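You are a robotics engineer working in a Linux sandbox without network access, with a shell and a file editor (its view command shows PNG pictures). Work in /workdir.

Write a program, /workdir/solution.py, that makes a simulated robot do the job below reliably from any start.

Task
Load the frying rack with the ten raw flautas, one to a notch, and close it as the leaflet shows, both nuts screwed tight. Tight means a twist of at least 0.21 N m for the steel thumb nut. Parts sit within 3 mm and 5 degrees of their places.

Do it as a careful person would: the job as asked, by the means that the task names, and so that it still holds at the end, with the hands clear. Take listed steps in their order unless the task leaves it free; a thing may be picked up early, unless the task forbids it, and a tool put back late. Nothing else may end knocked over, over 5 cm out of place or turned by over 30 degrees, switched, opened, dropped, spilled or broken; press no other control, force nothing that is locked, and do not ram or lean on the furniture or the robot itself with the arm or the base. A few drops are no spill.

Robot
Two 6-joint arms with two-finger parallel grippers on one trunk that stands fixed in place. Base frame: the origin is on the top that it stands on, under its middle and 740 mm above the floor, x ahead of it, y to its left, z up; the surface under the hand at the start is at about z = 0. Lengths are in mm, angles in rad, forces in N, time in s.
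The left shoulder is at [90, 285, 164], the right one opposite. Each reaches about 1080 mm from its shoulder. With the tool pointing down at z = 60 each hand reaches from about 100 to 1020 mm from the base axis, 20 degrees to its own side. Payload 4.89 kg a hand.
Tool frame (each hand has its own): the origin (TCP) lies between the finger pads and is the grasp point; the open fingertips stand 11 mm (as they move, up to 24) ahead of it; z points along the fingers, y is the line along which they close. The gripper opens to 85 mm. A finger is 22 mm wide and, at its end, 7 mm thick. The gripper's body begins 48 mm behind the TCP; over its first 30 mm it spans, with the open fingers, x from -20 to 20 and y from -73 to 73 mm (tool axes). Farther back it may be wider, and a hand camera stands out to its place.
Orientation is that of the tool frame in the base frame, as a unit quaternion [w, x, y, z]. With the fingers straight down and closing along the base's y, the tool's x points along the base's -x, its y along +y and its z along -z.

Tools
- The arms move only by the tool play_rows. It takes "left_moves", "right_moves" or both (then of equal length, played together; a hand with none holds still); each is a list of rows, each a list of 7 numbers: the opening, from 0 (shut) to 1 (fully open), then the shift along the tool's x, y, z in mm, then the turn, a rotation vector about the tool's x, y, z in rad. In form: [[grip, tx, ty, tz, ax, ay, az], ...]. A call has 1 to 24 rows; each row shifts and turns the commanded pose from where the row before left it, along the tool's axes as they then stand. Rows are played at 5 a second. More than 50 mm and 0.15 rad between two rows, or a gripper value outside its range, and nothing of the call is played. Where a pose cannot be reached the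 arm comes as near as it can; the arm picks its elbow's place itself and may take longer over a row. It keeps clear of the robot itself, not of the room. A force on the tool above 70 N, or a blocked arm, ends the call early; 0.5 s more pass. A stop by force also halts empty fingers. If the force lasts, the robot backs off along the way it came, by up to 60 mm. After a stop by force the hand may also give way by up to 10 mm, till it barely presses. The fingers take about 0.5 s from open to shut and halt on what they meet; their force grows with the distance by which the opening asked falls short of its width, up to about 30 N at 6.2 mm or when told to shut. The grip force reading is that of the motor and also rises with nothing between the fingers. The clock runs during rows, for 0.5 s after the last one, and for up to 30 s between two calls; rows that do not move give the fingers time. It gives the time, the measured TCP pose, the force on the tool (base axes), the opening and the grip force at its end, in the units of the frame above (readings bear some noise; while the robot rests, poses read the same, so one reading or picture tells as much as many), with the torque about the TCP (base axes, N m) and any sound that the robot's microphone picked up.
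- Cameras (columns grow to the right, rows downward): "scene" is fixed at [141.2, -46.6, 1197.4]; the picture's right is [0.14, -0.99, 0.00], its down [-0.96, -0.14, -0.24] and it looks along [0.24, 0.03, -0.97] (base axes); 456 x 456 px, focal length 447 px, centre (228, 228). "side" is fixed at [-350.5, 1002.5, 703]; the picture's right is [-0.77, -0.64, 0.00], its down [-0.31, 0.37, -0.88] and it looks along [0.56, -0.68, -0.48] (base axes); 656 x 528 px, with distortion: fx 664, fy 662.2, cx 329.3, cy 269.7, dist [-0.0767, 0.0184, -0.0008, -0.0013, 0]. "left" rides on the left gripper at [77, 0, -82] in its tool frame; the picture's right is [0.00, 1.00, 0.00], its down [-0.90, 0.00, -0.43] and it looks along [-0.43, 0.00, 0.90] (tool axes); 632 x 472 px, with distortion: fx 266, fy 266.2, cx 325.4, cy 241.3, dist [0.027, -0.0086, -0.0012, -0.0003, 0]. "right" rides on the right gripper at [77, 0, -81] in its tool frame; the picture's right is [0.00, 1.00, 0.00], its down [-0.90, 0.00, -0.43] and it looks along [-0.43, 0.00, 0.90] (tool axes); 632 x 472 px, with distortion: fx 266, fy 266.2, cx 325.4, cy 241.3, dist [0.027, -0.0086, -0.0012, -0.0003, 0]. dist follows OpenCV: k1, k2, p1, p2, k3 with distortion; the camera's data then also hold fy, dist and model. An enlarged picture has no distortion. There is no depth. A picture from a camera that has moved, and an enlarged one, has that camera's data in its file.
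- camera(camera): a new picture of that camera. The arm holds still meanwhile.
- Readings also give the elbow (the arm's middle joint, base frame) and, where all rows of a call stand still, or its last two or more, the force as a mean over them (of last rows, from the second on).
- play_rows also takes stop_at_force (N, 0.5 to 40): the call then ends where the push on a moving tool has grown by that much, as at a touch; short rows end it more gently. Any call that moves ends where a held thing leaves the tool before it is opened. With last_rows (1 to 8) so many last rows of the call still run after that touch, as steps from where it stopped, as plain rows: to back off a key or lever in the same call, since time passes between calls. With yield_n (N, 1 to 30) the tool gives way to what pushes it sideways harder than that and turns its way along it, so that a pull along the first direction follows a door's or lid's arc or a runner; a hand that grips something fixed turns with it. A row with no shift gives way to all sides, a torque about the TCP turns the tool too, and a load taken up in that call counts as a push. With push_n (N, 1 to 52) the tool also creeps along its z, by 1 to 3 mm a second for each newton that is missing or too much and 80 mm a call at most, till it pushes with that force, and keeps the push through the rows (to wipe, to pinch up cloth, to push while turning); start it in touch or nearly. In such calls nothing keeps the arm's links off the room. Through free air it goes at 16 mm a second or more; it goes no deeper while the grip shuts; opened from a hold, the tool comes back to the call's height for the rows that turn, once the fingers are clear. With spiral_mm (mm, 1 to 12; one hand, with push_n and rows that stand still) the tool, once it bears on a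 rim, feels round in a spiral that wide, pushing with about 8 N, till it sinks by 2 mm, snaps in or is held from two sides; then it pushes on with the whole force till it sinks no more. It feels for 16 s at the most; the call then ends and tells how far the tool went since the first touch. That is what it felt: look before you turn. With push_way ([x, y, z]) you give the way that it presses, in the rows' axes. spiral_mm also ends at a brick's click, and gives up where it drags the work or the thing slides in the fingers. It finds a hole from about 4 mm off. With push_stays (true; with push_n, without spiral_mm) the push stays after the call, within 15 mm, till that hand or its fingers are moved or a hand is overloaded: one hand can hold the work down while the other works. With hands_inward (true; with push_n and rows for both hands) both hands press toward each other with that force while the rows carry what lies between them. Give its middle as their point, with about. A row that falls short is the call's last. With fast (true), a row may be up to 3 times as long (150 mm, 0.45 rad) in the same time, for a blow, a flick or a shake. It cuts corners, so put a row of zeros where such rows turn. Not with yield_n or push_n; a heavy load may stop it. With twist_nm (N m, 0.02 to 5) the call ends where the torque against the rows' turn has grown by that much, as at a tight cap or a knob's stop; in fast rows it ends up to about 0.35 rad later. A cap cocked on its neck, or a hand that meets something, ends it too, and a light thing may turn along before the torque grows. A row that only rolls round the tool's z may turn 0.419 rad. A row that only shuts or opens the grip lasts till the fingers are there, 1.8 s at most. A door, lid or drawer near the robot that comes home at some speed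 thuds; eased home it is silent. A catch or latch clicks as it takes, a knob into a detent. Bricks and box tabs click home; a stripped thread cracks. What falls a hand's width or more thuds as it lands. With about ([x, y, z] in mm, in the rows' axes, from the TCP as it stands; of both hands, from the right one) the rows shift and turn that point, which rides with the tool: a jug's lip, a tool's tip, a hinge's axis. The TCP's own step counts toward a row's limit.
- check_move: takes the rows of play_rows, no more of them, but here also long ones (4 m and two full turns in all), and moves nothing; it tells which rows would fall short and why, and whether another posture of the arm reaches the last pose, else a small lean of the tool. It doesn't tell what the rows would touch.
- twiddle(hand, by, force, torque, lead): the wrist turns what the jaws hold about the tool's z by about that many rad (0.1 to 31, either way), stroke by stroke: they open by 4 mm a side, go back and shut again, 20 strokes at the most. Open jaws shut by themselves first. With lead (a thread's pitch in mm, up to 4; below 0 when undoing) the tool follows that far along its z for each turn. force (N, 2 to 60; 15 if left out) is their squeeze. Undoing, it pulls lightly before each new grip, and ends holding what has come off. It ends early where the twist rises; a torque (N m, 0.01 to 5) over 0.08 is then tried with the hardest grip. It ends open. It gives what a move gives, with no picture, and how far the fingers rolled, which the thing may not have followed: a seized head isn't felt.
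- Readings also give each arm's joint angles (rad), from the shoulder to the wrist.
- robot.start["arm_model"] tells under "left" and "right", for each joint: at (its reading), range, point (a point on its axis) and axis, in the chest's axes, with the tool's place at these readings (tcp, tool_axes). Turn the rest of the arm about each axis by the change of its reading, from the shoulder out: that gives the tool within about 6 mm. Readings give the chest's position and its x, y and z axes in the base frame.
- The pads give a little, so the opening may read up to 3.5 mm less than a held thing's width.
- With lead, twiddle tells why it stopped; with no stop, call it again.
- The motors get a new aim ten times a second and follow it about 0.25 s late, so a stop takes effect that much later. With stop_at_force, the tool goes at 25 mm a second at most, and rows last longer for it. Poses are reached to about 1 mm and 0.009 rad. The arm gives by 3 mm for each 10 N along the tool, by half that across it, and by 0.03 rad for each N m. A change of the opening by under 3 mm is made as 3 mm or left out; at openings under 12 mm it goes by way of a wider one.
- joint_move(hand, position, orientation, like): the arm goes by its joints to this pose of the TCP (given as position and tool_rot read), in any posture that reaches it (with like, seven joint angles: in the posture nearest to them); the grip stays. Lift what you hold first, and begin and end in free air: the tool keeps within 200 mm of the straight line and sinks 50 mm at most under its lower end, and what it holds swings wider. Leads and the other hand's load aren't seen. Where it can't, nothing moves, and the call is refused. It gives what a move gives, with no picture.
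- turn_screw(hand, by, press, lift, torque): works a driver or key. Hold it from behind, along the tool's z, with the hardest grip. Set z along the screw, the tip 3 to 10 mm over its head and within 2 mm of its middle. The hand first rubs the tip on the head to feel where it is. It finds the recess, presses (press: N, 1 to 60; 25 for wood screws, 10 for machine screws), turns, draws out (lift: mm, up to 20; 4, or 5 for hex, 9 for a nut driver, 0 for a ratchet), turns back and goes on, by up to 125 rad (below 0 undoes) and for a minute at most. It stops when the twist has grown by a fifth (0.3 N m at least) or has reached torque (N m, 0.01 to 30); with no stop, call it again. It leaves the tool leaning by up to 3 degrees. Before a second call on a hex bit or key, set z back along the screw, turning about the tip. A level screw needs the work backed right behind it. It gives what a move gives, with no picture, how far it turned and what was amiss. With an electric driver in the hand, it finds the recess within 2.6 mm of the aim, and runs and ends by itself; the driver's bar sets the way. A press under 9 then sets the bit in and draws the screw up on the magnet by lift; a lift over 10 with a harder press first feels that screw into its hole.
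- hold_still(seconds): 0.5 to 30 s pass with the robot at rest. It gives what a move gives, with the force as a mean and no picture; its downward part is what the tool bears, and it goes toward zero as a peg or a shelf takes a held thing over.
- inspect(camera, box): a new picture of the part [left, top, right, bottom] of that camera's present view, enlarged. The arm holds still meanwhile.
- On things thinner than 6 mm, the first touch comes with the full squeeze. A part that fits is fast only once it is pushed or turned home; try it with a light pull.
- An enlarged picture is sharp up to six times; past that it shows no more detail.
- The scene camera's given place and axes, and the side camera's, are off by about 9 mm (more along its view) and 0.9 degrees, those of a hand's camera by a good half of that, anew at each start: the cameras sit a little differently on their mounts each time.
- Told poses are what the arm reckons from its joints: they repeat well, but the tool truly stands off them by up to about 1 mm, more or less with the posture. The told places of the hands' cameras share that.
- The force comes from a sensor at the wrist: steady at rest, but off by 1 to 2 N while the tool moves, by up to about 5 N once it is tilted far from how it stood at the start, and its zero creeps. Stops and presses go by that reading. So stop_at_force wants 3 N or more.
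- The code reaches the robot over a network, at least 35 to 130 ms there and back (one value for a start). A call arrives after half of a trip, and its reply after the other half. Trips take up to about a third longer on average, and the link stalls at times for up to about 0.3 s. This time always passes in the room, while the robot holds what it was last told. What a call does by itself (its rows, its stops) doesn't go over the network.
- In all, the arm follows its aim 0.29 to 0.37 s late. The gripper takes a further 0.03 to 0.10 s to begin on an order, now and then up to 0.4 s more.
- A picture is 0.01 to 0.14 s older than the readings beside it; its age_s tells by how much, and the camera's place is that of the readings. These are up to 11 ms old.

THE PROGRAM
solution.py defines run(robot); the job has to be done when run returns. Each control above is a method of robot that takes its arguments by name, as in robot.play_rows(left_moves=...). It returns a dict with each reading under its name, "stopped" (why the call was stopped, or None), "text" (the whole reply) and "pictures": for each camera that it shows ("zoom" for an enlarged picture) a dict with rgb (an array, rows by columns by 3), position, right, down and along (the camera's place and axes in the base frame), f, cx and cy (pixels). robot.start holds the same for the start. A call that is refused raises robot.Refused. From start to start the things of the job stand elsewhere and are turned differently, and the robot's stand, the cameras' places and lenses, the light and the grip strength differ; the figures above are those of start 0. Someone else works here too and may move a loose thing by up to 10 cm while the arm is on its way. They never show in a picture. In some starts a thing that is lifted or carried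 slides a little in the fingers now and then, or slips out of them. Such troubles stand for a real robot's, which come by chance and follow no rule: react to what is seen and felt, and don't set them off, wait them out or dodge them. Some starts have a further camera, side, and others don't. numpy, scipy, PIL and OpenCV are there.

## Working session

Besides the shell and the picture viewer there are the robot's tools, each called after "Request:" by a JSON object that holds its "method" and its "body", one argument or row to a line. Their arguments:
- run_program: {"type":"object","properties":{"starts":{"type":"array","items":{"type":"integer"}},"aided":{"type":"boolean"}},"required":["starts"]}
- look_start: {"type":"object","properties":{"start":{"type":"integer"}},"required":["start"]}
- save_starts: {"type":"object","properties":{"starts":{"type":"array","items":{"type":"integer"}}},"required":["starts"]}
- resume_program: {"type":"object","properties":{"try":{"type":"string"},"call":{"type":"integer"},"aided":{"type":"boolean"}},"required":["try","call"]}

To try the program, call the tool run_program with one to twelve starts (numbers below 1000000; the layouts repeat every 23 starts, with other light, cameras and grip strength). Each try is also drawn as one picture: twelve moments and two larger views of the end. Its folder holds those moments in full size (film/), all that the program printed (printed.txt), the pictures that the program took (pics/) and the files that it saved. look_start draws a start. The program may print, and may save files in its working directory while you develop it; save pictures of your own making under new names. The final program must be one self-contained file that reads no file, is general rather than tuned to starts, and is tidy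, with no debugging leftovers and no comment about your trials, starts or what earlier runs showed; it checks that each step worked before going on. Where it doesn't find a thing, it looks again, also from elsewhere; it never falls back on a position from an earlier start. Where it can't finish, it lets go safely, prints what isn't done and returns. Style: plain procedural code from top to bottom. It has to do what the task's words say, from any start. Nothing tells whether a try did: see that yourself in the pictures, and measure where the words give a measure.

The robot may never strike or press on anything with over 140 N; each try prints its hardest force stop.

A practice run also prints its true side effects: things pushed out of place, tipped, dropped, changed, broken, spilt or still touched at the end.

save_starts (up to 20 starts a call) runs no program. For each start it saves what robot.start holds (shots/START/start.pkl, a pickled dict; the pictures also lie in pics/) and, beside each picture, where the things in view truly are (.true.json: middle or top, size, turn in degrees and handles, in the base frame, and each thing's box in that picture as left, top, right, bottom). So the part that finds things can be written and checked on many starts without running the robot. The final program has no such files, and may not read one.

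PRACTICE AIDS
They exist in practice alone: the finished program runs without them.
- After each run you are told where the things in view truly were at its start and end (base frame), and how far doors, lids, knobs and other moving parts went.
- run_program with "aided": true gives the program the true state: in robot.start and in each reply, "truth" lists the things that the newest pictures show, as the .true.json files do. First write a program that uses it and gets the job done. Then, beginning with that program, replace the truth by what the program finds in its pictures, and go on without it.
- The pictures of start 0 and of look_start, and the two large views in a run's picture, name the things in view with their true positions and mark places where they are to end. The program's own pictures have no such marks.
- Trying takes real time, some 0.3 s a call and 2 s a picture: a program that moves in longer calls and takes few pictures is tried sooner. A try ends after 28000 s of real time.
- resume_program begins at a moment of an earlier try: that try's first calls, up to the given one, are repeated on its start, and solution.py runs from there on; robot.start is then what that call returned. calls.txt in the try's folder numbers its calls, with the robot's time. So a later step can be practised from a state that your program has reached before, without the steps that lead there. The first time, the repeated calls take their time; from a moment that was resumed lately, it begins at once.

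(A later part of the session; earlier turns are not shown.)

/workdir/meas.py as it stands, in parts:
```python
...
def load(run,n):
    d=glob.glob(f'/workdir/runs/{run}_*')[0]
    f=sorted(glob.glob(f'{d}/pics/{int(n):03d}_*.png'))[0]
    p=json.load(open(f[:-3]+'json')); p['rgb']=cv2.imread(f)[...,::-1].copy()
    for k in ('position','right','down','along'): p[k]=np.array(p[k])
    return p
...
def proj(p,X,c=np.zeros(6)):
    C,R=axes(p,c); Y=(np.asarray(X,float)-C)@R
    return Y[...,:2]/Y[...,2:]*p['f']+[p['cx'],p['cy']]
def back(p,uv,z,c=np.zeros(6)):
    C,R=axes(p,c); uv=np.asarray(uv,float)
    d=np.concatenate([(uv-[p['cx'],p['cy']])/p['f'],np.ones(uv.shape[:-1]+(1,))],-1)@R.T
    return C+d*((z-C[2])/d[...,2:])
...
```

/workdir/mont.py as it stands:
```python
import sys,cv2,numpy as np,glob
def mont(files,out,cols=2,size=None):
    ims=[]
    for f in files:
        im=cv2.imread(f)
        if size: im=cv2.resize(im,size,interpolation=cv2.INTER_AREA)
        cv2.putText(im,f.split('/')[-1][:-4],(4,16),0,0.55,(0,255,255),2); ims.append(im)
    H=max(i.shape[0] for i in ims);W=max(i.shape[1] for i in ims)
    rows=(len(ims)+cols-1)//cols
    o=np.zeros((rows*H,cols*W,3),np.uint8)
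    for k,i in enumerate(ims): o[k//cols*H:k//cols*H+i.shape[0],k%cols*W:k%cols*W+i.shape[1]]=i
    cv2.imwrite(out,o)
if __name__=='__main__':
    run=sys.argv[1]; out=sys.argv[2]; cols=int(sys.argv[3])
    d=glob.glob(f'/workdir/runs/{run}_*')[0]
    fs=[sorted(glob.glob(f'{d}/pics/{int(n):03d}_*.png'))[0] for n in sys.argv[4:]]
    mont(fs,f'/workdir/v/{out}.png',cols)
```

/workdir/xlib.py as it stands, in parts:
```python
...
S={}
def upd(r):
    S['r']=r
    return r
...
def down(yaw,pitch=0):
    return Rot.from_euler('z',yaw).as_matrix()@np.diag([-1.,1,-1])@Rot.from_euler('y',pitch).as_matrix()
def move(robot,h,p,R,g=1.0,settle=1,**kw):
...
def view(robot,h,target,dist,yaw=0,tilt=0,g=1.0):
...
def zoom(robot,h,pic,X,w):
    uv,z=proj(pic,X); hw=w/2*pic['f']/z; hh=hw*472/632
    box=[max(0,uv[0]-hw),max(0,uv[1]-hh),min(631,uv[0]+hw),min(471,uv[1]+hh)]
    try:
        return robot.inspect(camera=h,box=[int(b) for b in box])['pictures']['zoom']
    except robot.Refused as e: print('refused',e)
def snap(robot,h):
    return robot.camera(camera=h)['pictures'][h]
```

```bash
cd /workdir; python3 -c "
from mont import mont
mont([f'shots/{i}/pics/000_side.png' for i in (1,2,5,6,9,10)],'v/m0.png',3,(560,450))
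import json
for i in range(26):
    d=json.load(open(f'shots/{i}/pics/000_scene.json')); s=json.load(open(f'shots/{i}/pics/000_side.json')); l=json.load(open(f'shots/{i}/pics/000_left.json')); r=json.load(open(f'shots/{i}/pics/000_right.json'))
    print(i,d['position'],d['along'],d['f'],s['position'],l['f'],l['cx'],l['cy'],l['dist'],r['f'],r['cx'])
"
```

```text
0 [141.2, -46.6, 1197.4] [0.2381, 0.034, -0.9706] 447.3 [-350.5, 1002.5, 703.0] 266.0 325.4 241.3 [0.027, -0.0086, -0.0012, -0.0003, 0] 266.0 325.4
1 [78.6, 254.0, 1089.9] [0.2399, -0.2281, -0.9436] 507.7 [-99.9, -1243.4, 508.9] 266.0 325.4 241.3 [0.027, -0.0086, -0.0012, -0.0003, 0] 266.0 325.4
2 [130.4, 25.5, 1156.4] [0.2104, 0.0976, -0.9727] 444.1 [-990.9, 1820.0, 678.2] 266.0 325.4 241.3 [0.027, -0.0086, -0.0012, -0.0003, 0] 266.0 325.4
3 [70.4, -35.4, 1153.3] [0.3009, 0.1037, -0.948] 466.2 [-0.1, -820.3, 539.6] 266.0 325.4 241.3 [0.027, -0.0086, -0.0012, -0.0003, 0] 266.0 325.4
4 [35.0, -57.5, 1130.2] [0.3164, 0.1262, -0.9402] 475.3 [-28.6, -810.8, 427.6] 266.0 325.4 241.3 [0.027, -0.0086, -0.0012, -0.0003, 0] 266.0 325.4
5 [9.3, -140.0, 1111.0] [0.3185, 0.2469, -0.9152] 423.3 [264.7, -862.9, 508.3] 266.0 325.4 241.3 [0.027, -0.0086, -0.0012, -0.0003, 0] 266.0 325.4
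6 [47.4, 250.9, 1121.4] [0.2968, -0.1496, -0.9432] 426.9 [332.3, 962.7, 545.4] 266.0 325.4 241.3 [0.027, -0.0086, -0.0012, -0.0003, 0] 266.0 325.4
7 [125.7, -68.1, 1189.3] [0.2425, 0.1434, -0.9595] 446.9 [98.1, -873.0, 441.5] 266.0 325.4 241.3 [0.027, -0.0086, -0.0012, -0.0003, 0] 266.0 325.4
8 [-44.9, -6.7, 1098.5] [0.3573, 0.0394, -0.9332] 410.9 [45.0, 827.4, 587.7] 266.0 325.4 241.3 [0.027, -0.0086, -0.0012, -0.0003, 0] 266.0 325.4
9 [217.9, -487.9, 1461.1] [0.0501, 0.2468, -0.9678] 515.0 [-58.3, -987.2, 500.5] 266.0 325.4 241.3 [0.027, -0.0086, -0.0012, -0.0003, 0] 266.0 325.4
10 [376.7, 417.5, 1513.9] [-0.0348, -0.2187, -0.9752] 626.4 [75.4, -831.2, 451.6] 266.0 325.4 241.3 [0.027, -0.0086, -0.0012, -0.0003, 0] 266.0 325.4
11 [195.0, -37.2, 1145.5] [0.1596, 0.0441, -0.9862] 417.1 [58.5, 775.3, 591.5] 266.0 325.4 241.3 [0.027, -0.0086, -0.0012, -0.0003, 0] 266.0 325.4
12 [-14.2, -47.0, 1118.5] [0.3086, 0.1289, -0.9424] 434.9 [-90.7, -740.5, 586.9] 266.0 325.4 241.3 [0.027, -0.0086, -0.0012, -0.0003, 0] 266.0 325.4
13 [245.8, -54.6, 1167.1] [0.116, 0.0075, -0.9932] 411.1 [81.0, -1020.6, 415.1] 266.0 325.4 241.3 [0.027, -0.0086, -0.0012, -0.0003, 0] 266.0 325.4
14 [76.6, 249.1, 1108.8] [0.182, -0.1303, -0.9746] 475.4 [547.3, -803.5, 506.6] 266.0 325.4 241.3 [0.027, -0.0086, -0.0012, -0.0003, 0] 266.0 325.4
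15 [187.5, 276.0, 1167.1] [0.1553, -0.1563, -0.9754] 485.6 [-510.8, 1087.1, 479.1] 266.0 325.4 241.3 [0.027, -0.0086, -0.0012, -0.0003, 0] 266.0 325.4
16 [355.8, 222.7, 1109.1] [-0.0266, -0.1962, -0.9802] 439.2 [117.1, 796.6, 533.1] 266.0 325.4 241.3 [0.027, -0.0086, -0.0012, -0.0003, 0] 266.0 325.4
17 [332.9, -138.7, 1128.4] [-0.0489, 0.2073, -0.9771] 433.1 [-1167.8, 1644.9, 523.5] 266.0 325.4 241.3 [0.027, -0.0086, -0.0012, -0.0003, 0] 266.0 325.4
18 [147.8, 276.4, 1492.4] [0.1423, -0.1395, -0.9799] 626.4 [-771.7, 1198.2, 882.9] 266.0 325.4 241.3 [0.027, -0.0086, -0.0012, -0.0003, 0] 266.0 325.4
19 [396.4, 330.5, 1516.5] [-0.0428, -0.1603, -0.9861] 617.2 [-439.7, 1138.9, 612.1] 266.0 325.4 241.3 [0.027, -0.0086, -0.0012, -0.0003, 0] 266.0 325.4
20 [-29.6, -101.6, 1151.8] [0.3679, 0.1956, -0.909] 462.2 [-132.5, -768.3, 480.2] 266.0 325.4 241.3 [0.027, -0.0086, -0.0012, -0.0003, 0] 266.0 325.4
21 [66.3, 164.3, 1133.3] [0.2614, -0.1402, -0.955] 427.0 [12.6, -925.0, 495.3] 266.0 325.4 241.3 [0.027, -0.0086, -0.0012, -0.0003, 0] 266.0 325.4
22 [107.5, -44.5, 1130.7] [0.2115, 0.15, -0.9658] 449.0 [-24.3, -782.0, 525.5] 266.0 325.4 241.3 [0.027, -0.0086, -0.0012, -0.0003, 0] 266.0 325.4
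23 [162.1, 163.9, 1508.9] [0.1156, -0.1002, -0.9882] 626.4 [-154.6, -1254.9, 582.6] 266.0 325.4 241.3 [0.027, -0.0086, -0.0012, -0.0003, 0] 266.0 325.4
24 [216.4, -36.8, 1185.7] [0.174, 0.038, -0.984] 466.7 [-1.6, -924.3, 443.0] 266.0 325.4 241.3 [0.027, -0.0086, -0.0012, -0.0003, 0] 266.0 325.4
25 [50.0, 309.7, 1165.0] [0.2766, -0.1737, -0.9452] 474.6 [472.9, -801.2, 582.4] 266.0 325.4 241.3 [0.027, -0.0086, -0.0012, -0.0003, 0] 266.0 325.4
```

View /workdir/v/m0.png

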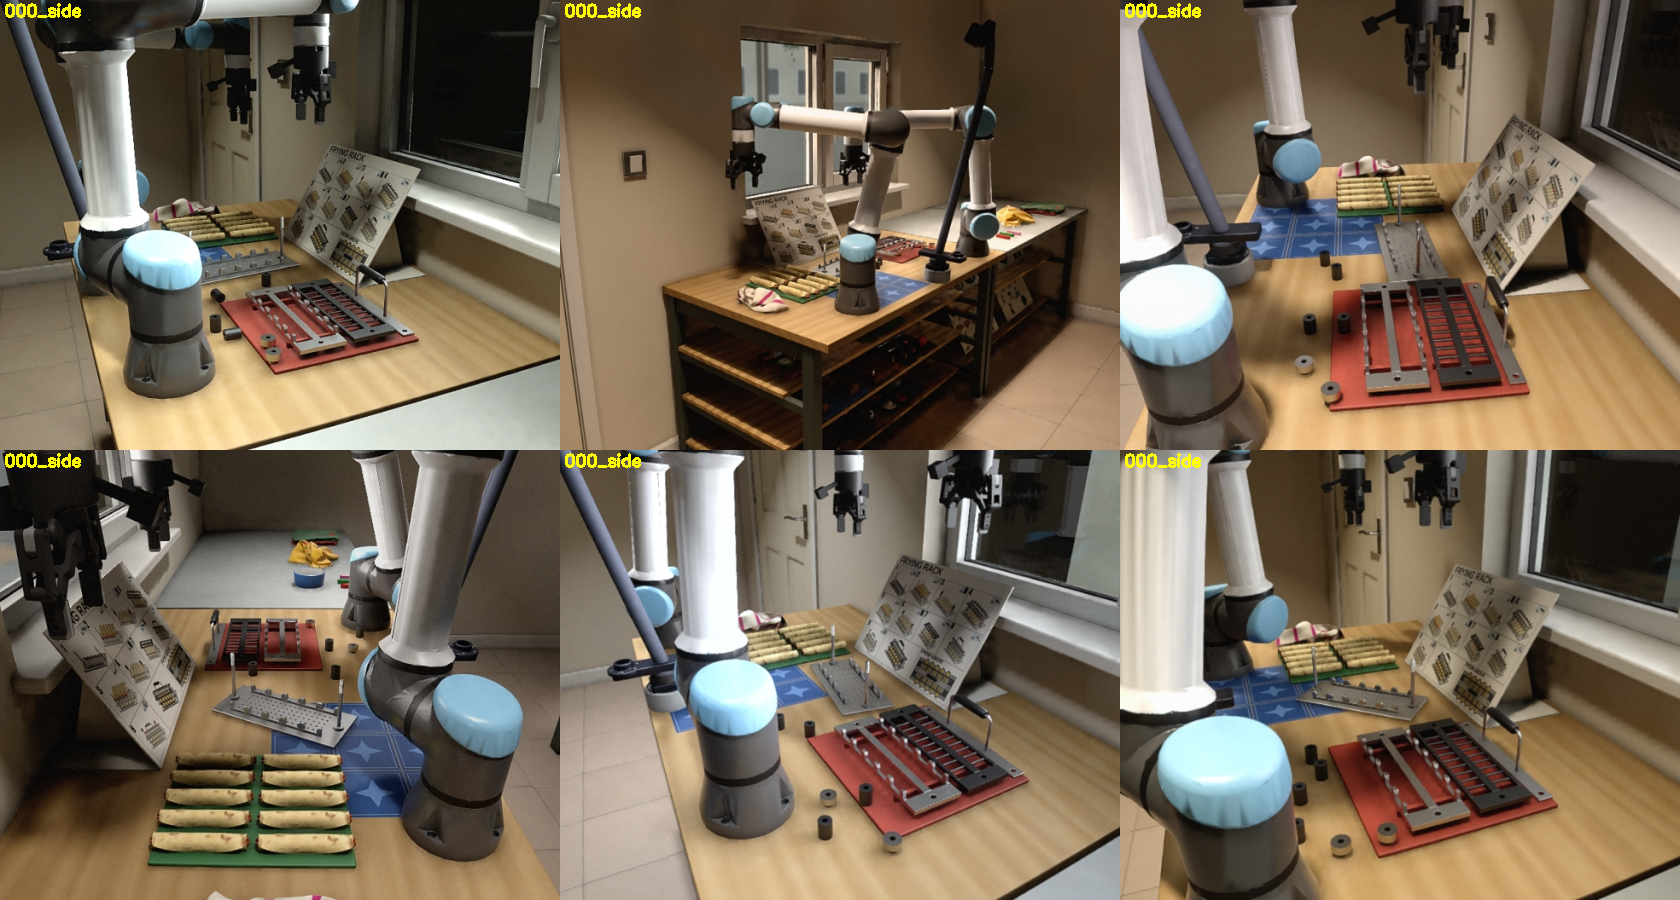

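```bash
cd /workdir; cat xlib.py > solution.py; cat >> solution.py <<'E'
def run(robot):
    upd(robot.start)
    log=[]
    c=np.array([321,-19,4.])
    def calib(h,views):
        for yaw,tilt,d in views:
            view(robot,h,c,d,yaw=yaw,tilt=tilt); upd(robot.hold_still(seconds=0.5))
            r=robot.camera(camera=h); p=r['pictures'][h]
            z=zoom(robot,h,p,c,330)
            print('CAL',h,len(log),z['position'],S['r'][h+'_position'],S['r'][h+'_tool_rot'])
            log.append((h,{k:v for k,v in S['r'].items() if k!='pictures'},z))
    calib('right',[(0,0,330),(0,0,420),(0,0.4,330),(-0.8,0,330),(-1.5,0,330),(0,0,330),(0.6,0,330),(1.5,0,330),(2.2,0,330),(2.9,0,350),(1.5,0.4,330),(0.6,-0.3,330),(0.56,0,260)])
    move(robot,'right',[400,-100,300],down(0))
    # left looks at the right gripper
    tgt=np.array([400,-100,340.])
    view(robot,'left',tgt,330,yaw=-np.pi/2,tilt=1.35); p=snap(robot,'left')
    zoom(robot,'left',p,tgt+[-20,0,30],330)
    for g in (0.4,0.2,0.0):
        move(robot,'right',[400,-100,300],down(0),g=g,settle=4)
        zoom(robot,'left',p,tgt+[-20,0,0],200)
    move(robot,'right',[400,-100,300],down(np.pi/2),g=0.0,settle=4)
    for g in (0.0,0.2,0.3,0.45,0.7,1.0):
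        move(robot,'right',[400,-100,300],down(np.pi/2),g=g,settle=4)
        zoom(robot,'left',p,tgt+[0,0,0],220)
    move(robot,'right',[420,-400,300],down(0))
    move(robot,'left',[400,200,300],down(0))
    calib('left',[(0,0,330),(0,0,420),(-0.8,0,330),(-1.5,0,330),(-2.4,0,330),(-0.8,0.4,330),(0.6,0,330),(1.5,0,330)])
    move(robot,'left',[400,400,300],down(0))
    h='right'
    view(robot,h,[500,-400,30],300,yaw=np.pi/2,tilt=1.1); p=snap(robot,h)
    zoom(robot,h,p,[505,-400,40],160); zoom(robot,h,p,[505,-520,10],70); zoom(robot,h,p,[420,-480,25],130);zoom(robot,h,p,[315,-480,25],130)
    view(robot,h,[230,-460,15],250,yaw=np.pi*0.8,tilt=1.05); p=snap(robot,h)
    zoom(robot,h,p,[235,-470,15],70);zoom(robot,h,p,[195,-420,10],70);zoom(robot,h,p,[315,-450,25],130)
    pickle.dump(log,open('cal.pkl','wb'))
E
```

```text
(no output)
```

Request:
{"method": "run_program", "body": {
  "starts": [0]
}}

```text
start 0: the program ran to its end; ended at 110 s after 121 calls; force stops 0; side effects: none; picture: runs/005_start0/film.png
truly, at the start (base frame, mm): rack base middle [321.0, -19.0, 59.0], turned 122.0 degrees; raw flauta middle [276.0, 389.0, 20.0], turned -89.0 degrees; raw flauta middle [277.0, 342.0, 20.0], turned -89.0 degrees; raw flauta middle [278.0, 295.0, 20.0], turned -89.0 degrees; raw flauta middle [279.0, 248.0, 20.0], turned -89.0 degrees; raw flauta middle [280.0, 201.0, 20.0], turned -89.0 degrees; dark spacer middle [184.0, -269.0, 15.0], turned -94.0 degrees; dark spacer middle [190.0, -226.0, 15.0], turned -153.0 degrees; raw flauta middle [426.0, 392.0, 20.0], turned -89.0 degrees; raw flauta middle [427.0, 345.0, 20.0], turned -89.0 degrees; raw flauta middle [428.0, 298.0, 20.0], turned -89.0 degrees; raw flauta middle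 [429.0, 251.0, 20.0], turned -89.0 degrees; raw flauta middle [430.0, 204.0, 20.0], turned -89.0 degrees; dark spacer middle [238.0, -311.0, 23.0], turned -90.0 degrees; dark spacer middle [186.0, -356.0, 10.0], turned -92.0 degrees; notched tier middle [315.0, -345.0, 31.0], turned -90.0 degrees
truly, at the end (base frame, mm): rack base middle [321.0, -19.0, 59.0], turned 122.0 degrees; raw flauta middle [276.0, 389.0, 20.0], turned -89.0 degrees; raw flauta middle [277.0, 342.0, 20.0], turned -89.0 degrees; raw flauta middle [278.0, 295.0, 20.0], turned -89.0 degrees; raw flauta middle [279.0, 248.0, 20.0], turned -89.0 degrees; raw flauta middle [280.0, 201.0, 20.0], turned -89.0 degrees; dark spacer middle [184.0, -269.0, 15.0], turned -94.0 degrees; dark spacer middle [190.0, -226.0, 15.0], turned -153.0 degrees; raw flauta middle [426.0, 392.0, 20.0], turned -89.0 degrees; raw flauta middle [427.0, 345.0, 20.0], turned -89.0 degrees; raw flauta middle [428.0, 298.0, 20.0], turned -89.0 degrees; raw flauta middle [429.0, 251.0, 20.0], turned -89.0 degrees; raw flauta middle [430.0, 204.0, 20.0], turned -89.0 degrees; dark spacer middle [238.0, -311.0, 23.0], turned -90.0 degrees; dark spacer middle [186.0, -356.0, 10.0], turned -92.0 degrees; notched tier middle [315.0, -345.0, 31.0], turned -90.0 degrees
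3] 84.8 [0.463, -0.098, 0.0, 1.782, 1.681, 1.567, -1.103]
move right [ 420. -400.  300.] -> [420.5, -400.8, 299.1] None 70.0 [0.1, 0.2, 0.2] 84.8 [-0.332, -0.379, 0.0, 1.997, 1.618, 1.566, -0.333]
move left [400. 200. 300.] -> [400.2, 200.5, 300.3] None 73.7 [0.2, 0.1, -0.4] 85.3 [0.236, -0.262, 0.0, 1.915, 1.658, 1.571, 0.236]
move left [377.  -19.  236.9] -> [377.1, -19.3, 236.6] None 75.7 [1.0, 0.0, 0.2] 85.3 [0.634, 0.195, 0.0, 1.606, 1.606, 1.435, 0.616]
CAL left 13 [321.5 -19.6 334.2] [377.2, -19.1, 236.7] [-0.118, 0.001, 0.993, 0.002]
move left [377.  -19.  326.9] -> [376.4, -18.9, 326.9] None 78.3 [0.1, 0.5, 0.1] 85.3 [0.632, 0.166, 0.0, 1.41, 1.386, 1.435, 0.618]
CAL left 14 [320.4 -19.3 423.8] [376.6, -18.9, 326.7] [-0.117, 0.001, 0.993, 0.0]
move left [360.  -59.2 236.9] -> [359.9, -59.4, 236.6] None 81.5 [-0.1, 0.3, 0.7] 85.3 [0.773, 0.295, 0.0, 1.471, 1.532, 1.574, -0.021]
CAL left 15 [320.3 -19.4 333.6] [360.0, -59.4, 236.8] [-0.107, 0.384, 0.916, 0.044]
move left [325.  -74.9 236.9] -> [325.4, -74.9, 236.7] None 84.7 [0.8, 0.2, -0.9] 85.3 [0.895, 0.278, 0.0, 1.503, 1.588, 1.702, -0.593]
CAL left 16 [321.2 -19.1 333.6] [325.4, -74.9, 236.7] [-0.085, 0.677, 0.727, 0.079]
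move left [279.7 -56.8 236.9] -> [279.5, -56.4, 236.9] None 88.2 [0.5, -0.1, -1.1] 85.3 [0.99, 0.12, 0.0, 1.735, 1.819, 1.803, -1.414]
CAL left 17 [320.9 -19.2 334. ] [279.6, -56.4, 236.7] [-0.042, 0.927, 0.358, 0.109]
move left [293.8   9.  240.3] -> [293.3, 9.2, 240.6] None 92.6 [0.3, -0.2, -0.8] 85.3 [0.763, -0.14, 0.0, 2.03, 2.059, 1.566, -0.033]
CAL left 18 [230.6  73.2 307.8] [293.3, 9.2, 240.5] [0.079, 0.388, 0.918, -0.032]
move left [367.2  12.6 236.9] -> [367.4, 12.6, 236.7] None 96.8 [0.0, -0.5, -0.2] 85.3 [0.553, 0.054, 0.0, 1.791, 1.744, 1.358, 1.145]
CAL left 19 [321.6 -19.5 334. ] [367.2, 12.6, 236.7] [-0.113, -0.295, 0.948, -0.033]
move left [325.   36.9 236.9] -> [325.1, 37.1, 236.6] None 100.2 [0.3, 0.5, 0.2] 85.3 [0.562, -0.164, 0.0, 2.053, 2.0, 1.368, 2.072]
CAL left 20 [320.5 -19.6 333.5] [325.1, 37.1, 236.5] [-0.084, -0.676, 0.728, -0.079]
move left [400. 400. 300.] -> [399.8, 399.7, 299.3] None 104.4 [0.4, 0.1, -1.1] 85.3 [-0.347, -0.435, 0.0, 2.025, 1.588, 1.567, -0.342]
move right [ 500.  -555.4  171.9] -> [499.6, -555.8, 171.9] None 107.8 [-0.5, -0.2, 1.7] 84.8 [-0.876, 0.248, 0.0, 1.799, 1.312, 1.065, -2.646]
move right [ 314.7 -521.6  139.6] -> [374.5, -531.9, 150.0] None 109.8 [-0.5, -1.3, 0.5] 84.8 [-0.822, 0.157, 0.0, 1.939, 1.271, 1.487, -3.063]
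```

```bash
cd /workdir; ls runs/005_start0 runs/005_start0/pics | grep -v json | tr '\n' ' '; grep -v CAL runs/005_start0/printed.txt
```

```text
runs/005_start0: cal.pkl calls.txt film film.png pics printed.txt solution.py  runs/005_start0/pics: 000_left.png 000_right.png 000_scene.png 000_side.png 003_right.png 004_zoom.png 008_right.png 009_zoom.png 012_right.png 013_zoom.png 017_right.png 018_zoom.png 021_right.png 022_zoom.png 026_right.png 027_zoom.png 030_right.png 031_zoom.png 035_right.png 036_zoom.png 039_right.png 040_zoom.png 044_right.png 045_zoom.png 049_right.png 050_zoom.png 053_right.png 054_zoom.png 058_right.png 059_zoom.png 063_left.png 064_zoom.png 066_zoom.png 068_zoom.png 071_zoom.png 075_zoom.png 077_zoom.png 079_zoom.png 082_zoom.png 084_zoom.png 086_zoom.png 093_left.png 094_zoom.png 097_left.png 098_zoom.png 102_left.png 103_zoom.png 106_left.png 107_zoom.png 111_left.png 112_zoom.png 116_left.png 117_zoom.png 120_left.png 121_zoom.png 125_left.png 126_zoom.png 130_right.png 131_zoom.png 132_zoom.png 133_zoom.png 134_zoom.png 136_right.png 137_zoom.png 138_zoom.png 139_zoom.png move right [377.  -19.  236.9] -> [376.7, -18.3, 236.8] None 1.8 [0.2, -1.0, 0.1] 85.3 [0.578, 0.124, 0.0, 1.688, 1.616, 1.447, 0.564]
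move right [377.  -19.  326.9] -> [377.4, -19.6, 326.8] None 4.2 [-0.1, -1.0, -0.2] 85.3 [0.572, 0.098, 0.0, 1.485, 1.384, 1.443, 0.559]
move right [281.9 -19.  240.3] -> [282.1, -18.3, 240.6] None 6.8 [0.3, 0.2, 0.1] 85.3 [0.834, -0.127, 0.0, 2.002, 1.99, 1.691, 0.829]
move right [360.  -59.2 236.9] -> [359.7, -60.1, 237.1] None 10.2 [0.0, -0.1, -0.1] 85.3 [0.466, -0.072, 0.0, 1.922, 1.78, 1.351, 1.264]
move right [325.  -74.9 236.9] -> [324.8, -74.6, 236.9] None 13.2 [0.5, -0.3, 0.8] 85.3 [0.473, -0.246, 0.0, 2.112, 1.96, 1.351, 1.988]
move right [377.  -19.  236.9] -> [376.8, -18.6, 236.5] None 17.4 [-0.2, -1.2, -0.1] 85.3 [0.576, 0.124, 0.0, 1.689, 1.616, 1.447, 0.564]
move right [367.2  12.6 236.9] -> [367.4, 12.2, 236.6] None 20.5 [0.1, -0.7, -0.3] 85.3 [0.689, 0.206, 0.0, 1.583, 1.559, 1.553, 0.082]
move right [325.   36.9 236.9] -> [324.5, 37.4, 237.5] None 23.9 [0.8, -0.7, -0.2] 85.3 [0.853, 0.199, 0.0, 1.599, 1.607, 1.709, -0.632]
move right [288.   26.3 236.9] -> [288.2, 25.9, 236.6] None 27.2 [0.5, 0.4, 0.2] 85.3 [0.937, 0.082, 0.0, 1.768, 1.778, 1.794, -1.253]
move right [266.6  -5.6 256.9] -> [266.9, -5.7, 257.4] None 30.4 [0.1, -0.1, 0.6] 85.3 [0.929, -0.103, 0.0, 1.939, 1.929, 1.785, -1.984]
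move right [318.2 -58.  240.3] -> [318.1, -57.6, 240.0] None 34.6 [-0.4, 0.1, 0.1] 85.3 [0.567, -0.208, 0.0, 2.068, 1.963, 1.435, -0.927]
move right [422.   50.1 209.9] -> [421.6, 49.7, 210.5] None 38.5 [0.2, -1.1, -0.5] 85.3 [0.672, 0.557, 0.0, 1.155, 1.178, 1.534, 0.061]
move right [368.4  10.7 166.9] -> [368.6, 11.1, 166.6] None 41.1 [0.5, -0.1, -0.4] 85.3 [0.682, 0.253, 0.0, 1.71, 1.737, 1.545, 0.12]
move right [ 400. -100.  300.] -> [400.0, -100.1, 299.7] None 44.1 [-0.2, -0.1, -0.2] 85.3 [0.463, -0.099, 0.0, 1.784, 1.684, 1.569, 0.466]
move left [400.  114.9 445.6] -> [400.0, 115.1, 445.8] None 47.7 [-0.2, -0.4, -0.5] 85.3 [-0.141, -0.394, 0.0, 1.906, 1.234, 0.475, -1.88]
move right [ 400. -100.  300.] -> [400.0, -99.7, 299.7] None 49.4 [-0.2, 0.0, 0.1] 34.0 [0.464, -0.098, 0.0, 1.784, 1.682, 1.571, 0.466]
move right [ 400. -100.  300.] -> [400.4, -100.8, 299.7] None 51.1 [0.0, -0.3, -0.1] 17.3 [0.463, -0.099, 0.0, 1.784, 1.682, 1.571, 0.464]
move right [ 400. -100.  300.] -> [399.9, -99.9, 300.7] None 52.8 [0.0, -0.1, -0.1] 0.0 [0.466, -0.103, 0.0, 1.787, 1.691, 1.573, 0.459]
move right [ 400. -100.  300.] -> [400.3, -99.6, 299.6] None 56.7 [-0.2, 0.1, 0.0] 0.0 [0.463, -0.098, 0.0, 1.784, 1.682, 1.567, -1.103]
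move right [ 400. -100.  300.] -> [399.3, -99.9, 299.4] None 58.3 [-0.5, -0.5, -0.1] 0.0 [0.464, -0.103, 0.0, 1.791, 1.693, 1.571, -1.11]
move right [ 400. -100.  300.] -> [400.1, -99.7, 300.5] None 60.0 [-0.1, -0.6, 0.0] 16.7 [0.466, -0.094, 0.0, 1.777, 1.677, 1.576, -1.107]
move right [ 400. -100.  300.] -> [400.4, -100.7, 299.3] None 61.7 [0.0, -0.6, -0.1] 25.9 [0.461, -0.103, 0.0, 1.791, 1.693, 1.571, -1.103]
move right [ 400. -100.  300.] -> [400.4, -99.7, 300.4] None 63.4 [0.0, -0.3, 0.5] 38.1 [0.463, -0.098, 0.0, 1.78, 1.681, 1.567, -1.112]
move right [ 400. -100.  300.] -> [399.3, -100.1, 300.3] None 65.1 [0.0, -0.3, 0.4] 59.9 [0.469, -0.101, 0.0, 1.785, 1.688, 1.578, -1.105]
move right [ 400. -100.  300.] -> [400.0, -99.8, 300.2] None 66.8 [-0.2, -0.5, 0.3] 84.8 [0.463, -0.098, 0.0, 1.782, 1.681, 1.567, -1.103]
move right [ 420. -400.  300.] -> [420.5, -400.8, 299.1] None 70.0 [0.1, 0.2, 0.2] 84.8 [-0.332, -0.379, 0.0, 1.997, 1.618, 1.566, -0.333]
move left [400. 200. 300.] -> [400.2, 200.5, 300.3] None 73.7 [0.2, 0.1, -0.4] 85.3 [0.236, -0.262, 0.0, 1.915, 1.658, 1.571, 0.236]
move left [377.  -19.  236.9] -> [377.1, -19.3, 236.6] None 75.7 [1.0, 0.0, 0.2] 85.3 [0.634, 0.195, 0.0, 1.606, 1.606, 1.435, 0.616]
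move left [377.  -19.  326.9] -> [376.4, -18.9, 326.9] None 78.3 [0.1, 0.5, 0.1] 85.3 [0.632, 0.166, 0.0, 1.41, 1.386, 1.435, 0.618]
move left [360.  -59.2 236.9] -> [359.9, -59.4, 236.6] None 81.5 [-0.1, 0.3, 0.7] 85.3 [0.773, 0.295, 0.0, 1.471, 1.532, 1.574, -0.021]
move left [325.  -74.9 236.9] -> [325.4, -74.9, 236.7] None 84.7 [0.8, 0.2, -0.9] 85.3 [0.895, 0.278, 0.0, 1.503, 1.588, 1.702, -0.593]
move left [279.7 -56.8 236.9] -> [279.5, -56.4, 236.9] None 88.2 [0.5, -0.1, -1.1] 85.3 [0.99, 0.12, 0.0, 1.735, 1.819, 1.803, -1.414]
move left [293.8   9.  240.3] -> [293.3, 9.2, 240.6] None 92.6 [0.3, -0.2, -0.8] 85.3 [0.763, -0.14, 0.0, 2.03, 2.059, 1.566, -0.033]
move left [367.2  12.6 236.9] -> [367.4, 12.6, 236.7] None 96.8 [0.0, -0.5, -0.2] 85.3 [0.553, 0.054, 0.0, 1.791, 1.744, 1.358, 1.145]
move left [325.   36.9 236.9] -> [325.1, 37.1, 236.6] None 100.2 [0.3, 0.5, 0.2] 85.3 [0.562, -0.164, 0.0, 2.053, 2.0, 1.368, 2.072]
move left [400. 400. 300.] -> [399.8, 399.7, 299.3] None 104.4 [0.4, 0.1, -1.1] 85.3 [-0.347, -0.435, 0.0, 2.025, 1.588, 1.567, -0.342]
move right [ 500.  -555.4  171.9] -> [499.6, -555.8, 171.9] None 107.8 [-0.5, -0.2, 1.7] 84.8 [-0.876, 0.248, 0.0, 1.799, 1.312, 1.065, -2.646]
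move right [ 314.7 -521.6  139.6] -> [374.5, -531.9, 150.0] None 109.8 [-0.5, -1.3, 0.5] 84.8 [-0.822, 0.157, 0.0, 1.939, 1.271, 1.487, -3.063]
```

```bash
cd /workdir; python3 mont.py 005 m0 3 64 66 71 75 79 86;  python3 mont.py 005 m1 3 131 132 133 134 137 138
```

```text
(no output)
```

View /workdir/v/m0.png

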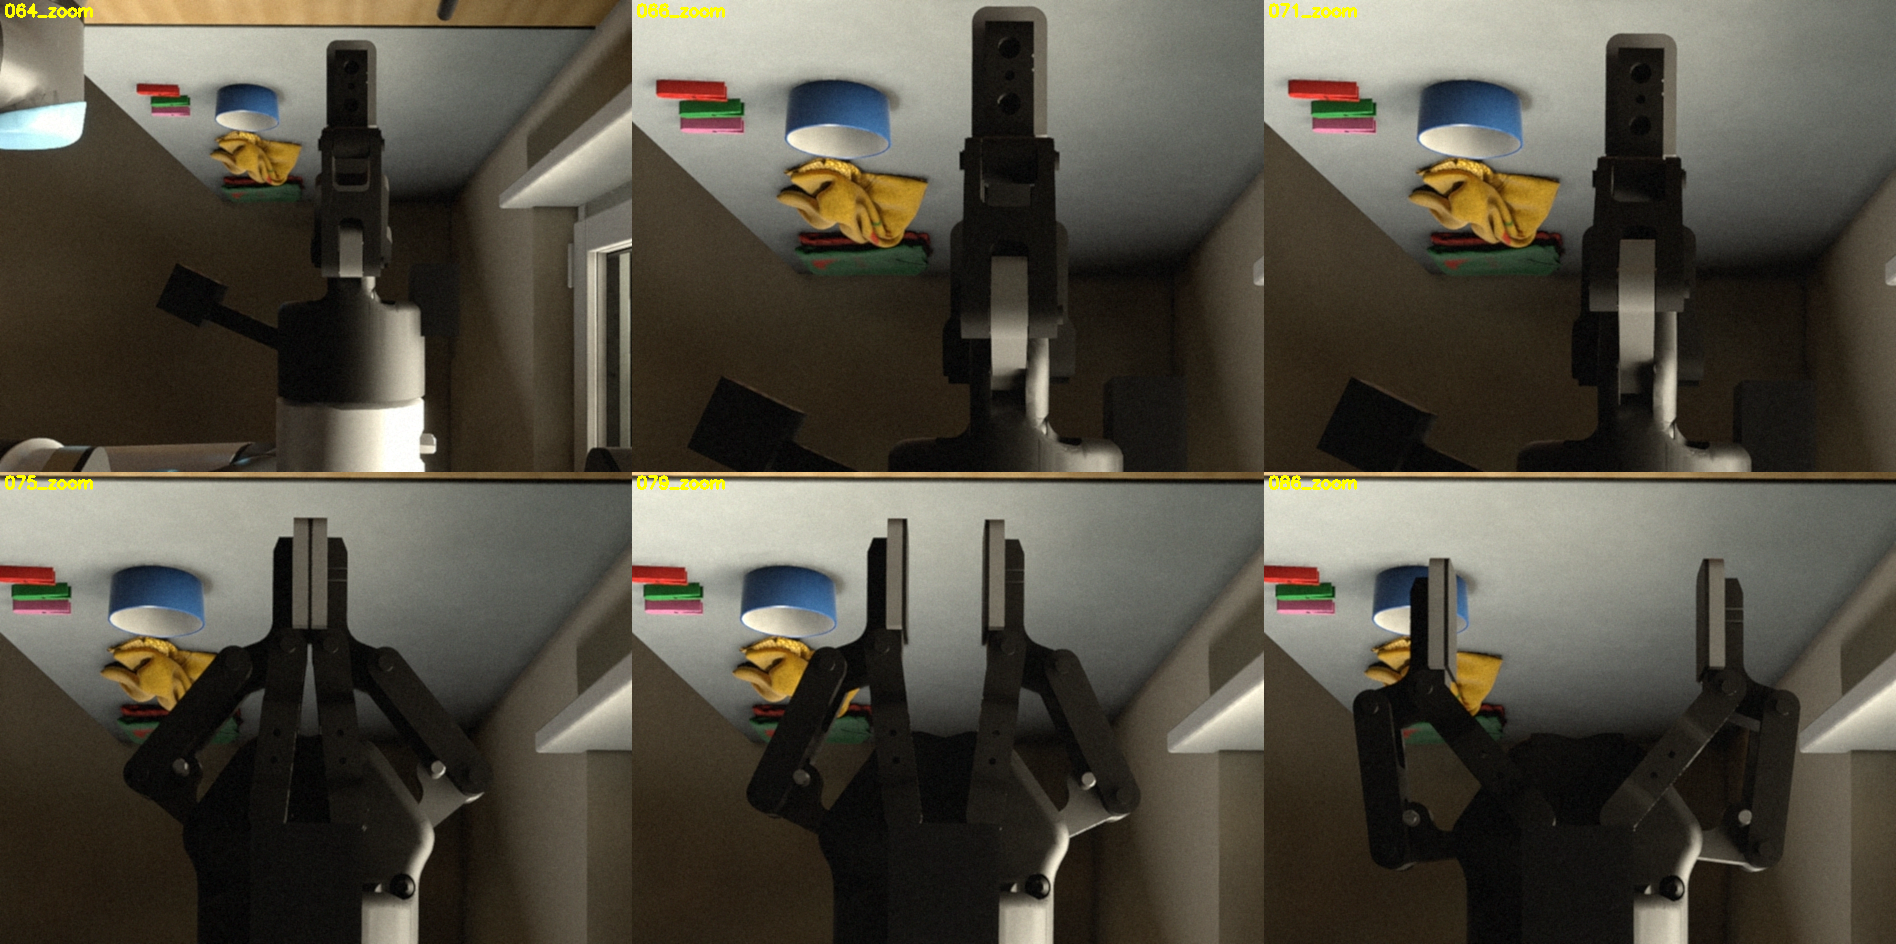

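View /workdir/v/m1.png

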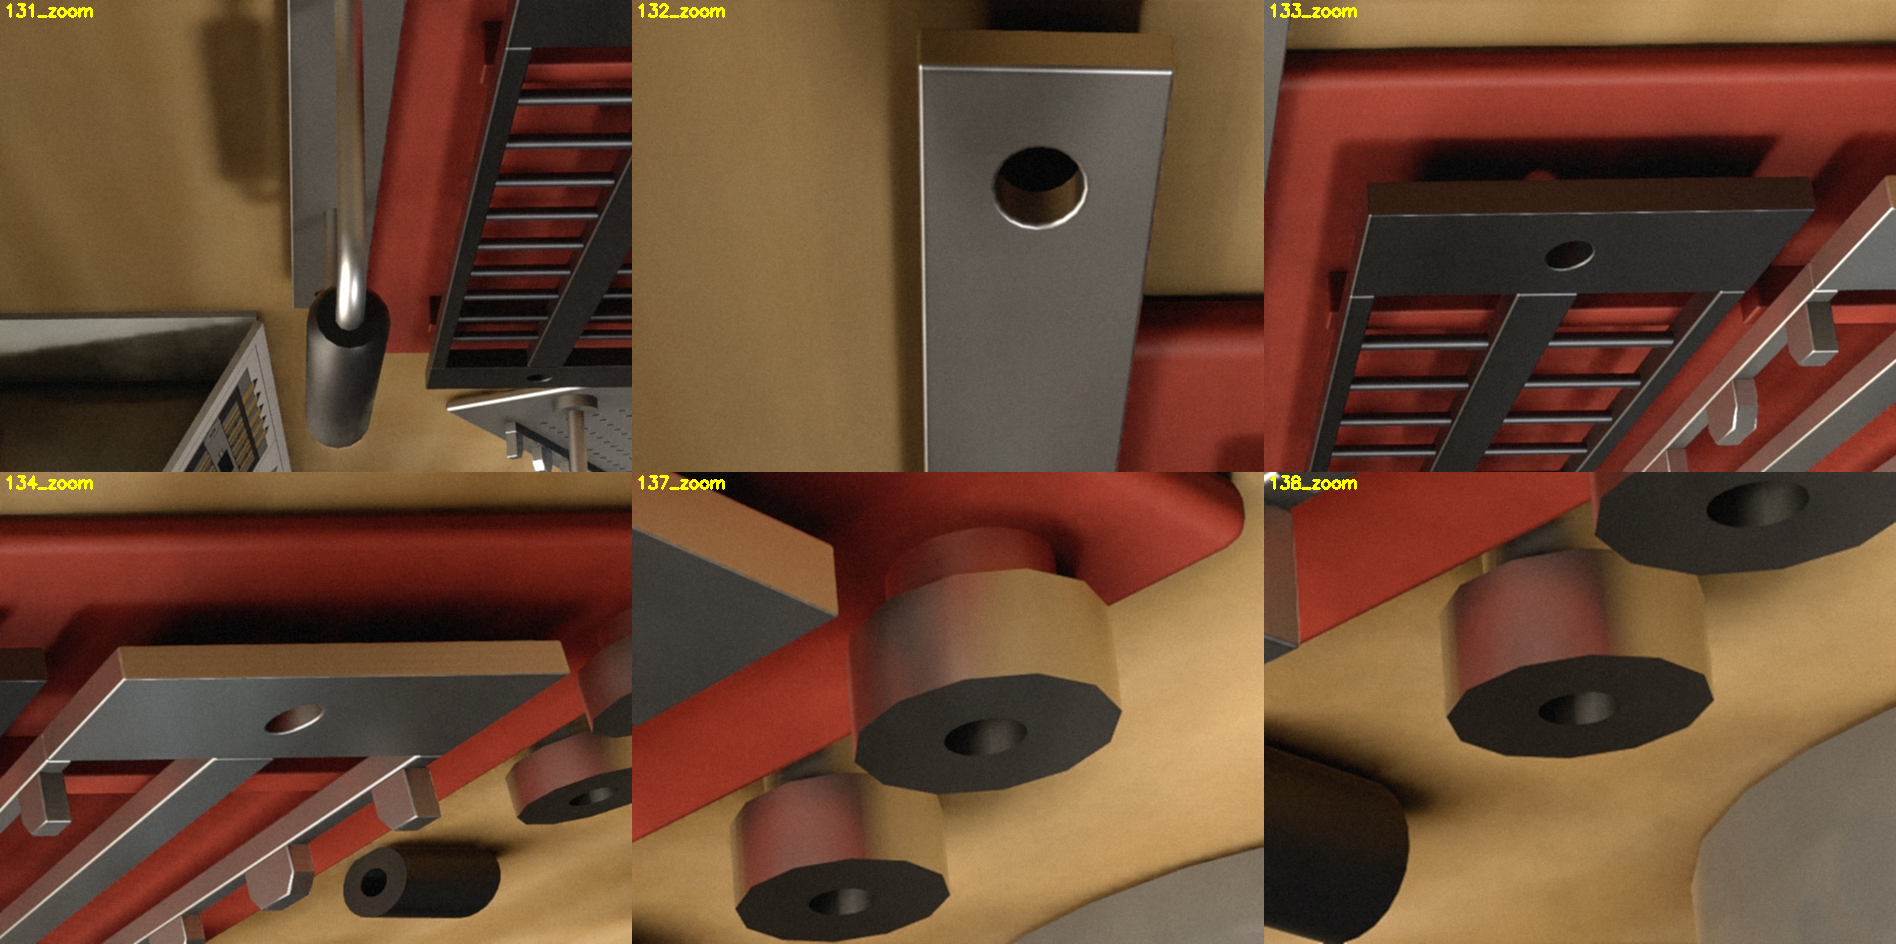

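```bash
cd /workdir; cat > cal1.py <<'E'
from meas import *
import pickle
from scipy import ndimage as ndi
np.set_printoptions(precision=3,suppress=True,linewidth=150)
log=pickle.load(open('runs/005_start0/cal.pkl','rb'))
I,J=np.meshgrid(np.arange(-8,9),np.arange(-2,3)); I=I.ravel();J=J.ravel()
def world(x,y,a,px,py,z):
    return np.stack([x+np.cos(a)*I*px-np.sin(a)*J*py,y+np.sin(a)*I*px+np.cos(a)*J*py,0*I+z],1)
def blobs(p,rad):
    g=np.log(p['rgb'].astype(np.float32).mean(2)+8)
    s=rad/1.5
    L=cv2.GaussianBlur(g,(0,0),s*2)-cv2.GaussianBlur(g,(0,0),s)
    pk=(L==ndi.maximum_filter(L,int(rad*2)|1))&(L>0.05)
    pk[:2]=pk[-2:]=0;pk[:,:2]=pk[:,-2:]=0
    v,u=np.nonzero(pk)
    du=0.5*(L[v,u-1]-L[v,u+1])/(L[v,u-1]-2*L[v,u]+L[v,u+1]); dv=0.5*(L[v-1,u]-L[v+1,u])/(L[v-1,u]-2*L[v,u]+L[v+1,u])
    return np.stack([u+du,v+dv],1)
from scipy.spatial import cKDTree
obs=[]
for h,r,p in log:
    d=np.linalg.norm(p['position']-[321,-19,4])
    B=blobs(p,2.3*p['f']/d); W=back(p,B,4)[:,:2]; T=cKDTree(W)
    best=(0,)
    for dx in np.arange(-14,14,1.):
        for dy in np.arange(-14,14,1.):
            X=world(321+dx,-19+dy,np.radians(122),11.7,14.2,4)[:,:2]
            s=np.exp(-T.query(X)[0]**2/4).sum()
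            if s>best[0]: best=(s,X,dx,dy)
    dd,k=T.query(best[1]); ok=dd<3
    H,_=cv2.findHomography(np.stack([I,J],1)[ok].astype(float),B[k[ok]],cv2.RANSAC,1.0)
    P=cv2.perspectiveTransform(np.stack([I,J],1)[None].astype(float),H)[0]
    dd,k=cKDTree(B).query(P); ok=dd<0.8
    print(h,round(best[0]),best[2:],ok.sum(),dd[ok].mean().round(2))
    obs.append((h,p,ok,B[k]))
pickle.dump(obs,open('v/obs.pkl','wb'))
for hand in ('right','left'):
  for off in (0,):
    O=[o for o in obs if o[0]==hand]
    def res(x):
        X=world(*x[6:12]); return np.concatenate([(proj(p,X[ok],x[:6])-uv[ok]).ravel()*330/p['f'] for h,p,ok,uv in O])
    s=least_squares(res,[0]*6+[321,-19,np.radians(122),11.7,14.2,4],x_scale=[1,1,1,.003,.003,.003,1,1,.003,.01,.01,1])
    print(hand,s.x[:3],np.degrees(s.x[3:6]),s.x[6:8],np.degrees(s.x[8]),s.x[9:],s.fun.std())
    X=world(*s.x[6:12])
    for h,p,ok,uv in O: 
        e=back(p,uv[ok],s.x[11],s.x[:6])-X[ok]; rel=X[ok]-X.mean(0)
        print('   ',e.mean(0),'yaw',np.degrees(np.sum(rel[:,0]*e[:,1]-rel[:,1]*e[:,0])/np.sum(rel**2)).round(3),'scale',(np.sum(rel*e)/np.sum(rel**2)).round(4))
    np.save(f'v/c_{hand}.npy',s.x)
E
python3 cal1.py
```

```text
right 78 (np.float64(-5.0), np.float64(2.0)) 85 0.07
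right 77 (np.float64(-6.0), np.float64(2.0)) 85 0.08
right 64 (np.float64(-3.0), np.float64(2.0)) 85 0.05
right 78 (np.float64(-1.0), np.float64(6.0)) 85 0.07
right 77 (np.float64(3.0), np.float64(6.0)) 85 0.08
right 76 (np.float64(-5.0), np.float64(2.0)) 85 0.07
right 77 (np.float64(-5.0), np.float64(-2.0)) 85 0.07
right 79 (np.float64(-1.0), np.float64(-7.0)) 85 0.07
right 75 (np.float64(4.0), np.float64(-7.0)) 85 0.08
right 75 (np.float64(7.0), np.float64(-4.0)) 85 0.09
right 61 (np.float64(-1.0), np.float64(-5.0)) 85 0.11
right 80 (np.float64(-7.0), np.float64(-3.0)) 85 0.14
right 79 (np.float64(-4.0), np.float64(-2.0)) 85 0.08
left 72 (np.float64(1.0), np.float64(-3.0)) 85 0.08
left 75 (np.float64(1.0), np.float64(-3.0)) 85 0.07
left 71 (np.float64(-1.0), np.float64(-3.0)) 85 0.08
left 70 (np.float64(-1.0), np.float64(-2.0)) 85 0.09
left 72 (np.float64(-2.0), np.float64(-1.0)) 85 0.08
left 66 (np.float64(1.0), np.float64(-4.0)) 85 0.06
left 71 (np.float64(2.0), np.float64(-2.0)) 85 0.07
left 73 (np.float64(2.0), np.float64(0.0)) 85 0.07
right [-1.739  2.346 -1.983] [-0.784 -0.178  0.383] [322.584 -19.525] 121.68291367087137 [11.497 13.991  9.188] 0.11965558228971751
    [ 0.074  0.081 -0.   ] yaw -0.022 scale 0.0001
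    [ 0.012 -0.031 -0.   ] yaw -0.025 scale 0.0003
    [-0.137  0.09  -0.   ] yaw 0.019 scale -0.0
    [ 0.061  0.111 -0.   ] yaw 0.005 scale -0.0
    [-0.061  0.013 -0.   ] yaw 0.022 scale -0.0
    [ 0.18  -0.092 -0.   ] yaw -0.012 scale -0.0001
    [-0.08  -0.039 -0.   ] yaw 0.019 scale 0.0
    [ 0.084 -0.104 -0.   ] yaw 0.034 scale -0.0005
    [ 0.114 -0.158 -0.   ] yaw -0.014 scale -0.0008
    [-0.273  0.105 -0.   ] yaw -0.041 scale -0.0
    [ 0.008  0.034 -0.   ] yaw 0.017 scale -0.001
    [-0.12 -0.01 -0.  ] yaw -0.001 scale 0.0016
    [ 0.064 -0.012 -0.   ] yaw 0.003 scale 0.0004
left [ 0.816 -1.436  3.626] [ 0.096 -0.087  1.096] [321.021 -20.037] 120.40143323269707 [11.501 13.996  8.234] 0.11450766780436604
    [ 0.053 -0.161 -0.   ] yaw -0.016 scale 0.0004
    [-0.006 -0.029 -0.   ] yaw -0.007 scale -0.0001
    [-0.249  0.036 -0.   ] yaw -0.014 scale -0.0008
    [ 0.121 -0.023 -0.   ] yaw 0.015 scale -0.0004
    [ 0.035  0.008 -0.   ] yaw -0.026 scale 0.0008
    [ 0.03   0.033 -0.   ] yaw 0.043 scale -0.0003
    [ 0.101  0.162 -0.   ] yaw 0.0 scale 0.0005
    [-0.088 -0.028 -0.   ] yaw -0.002 scale -0.0001
```

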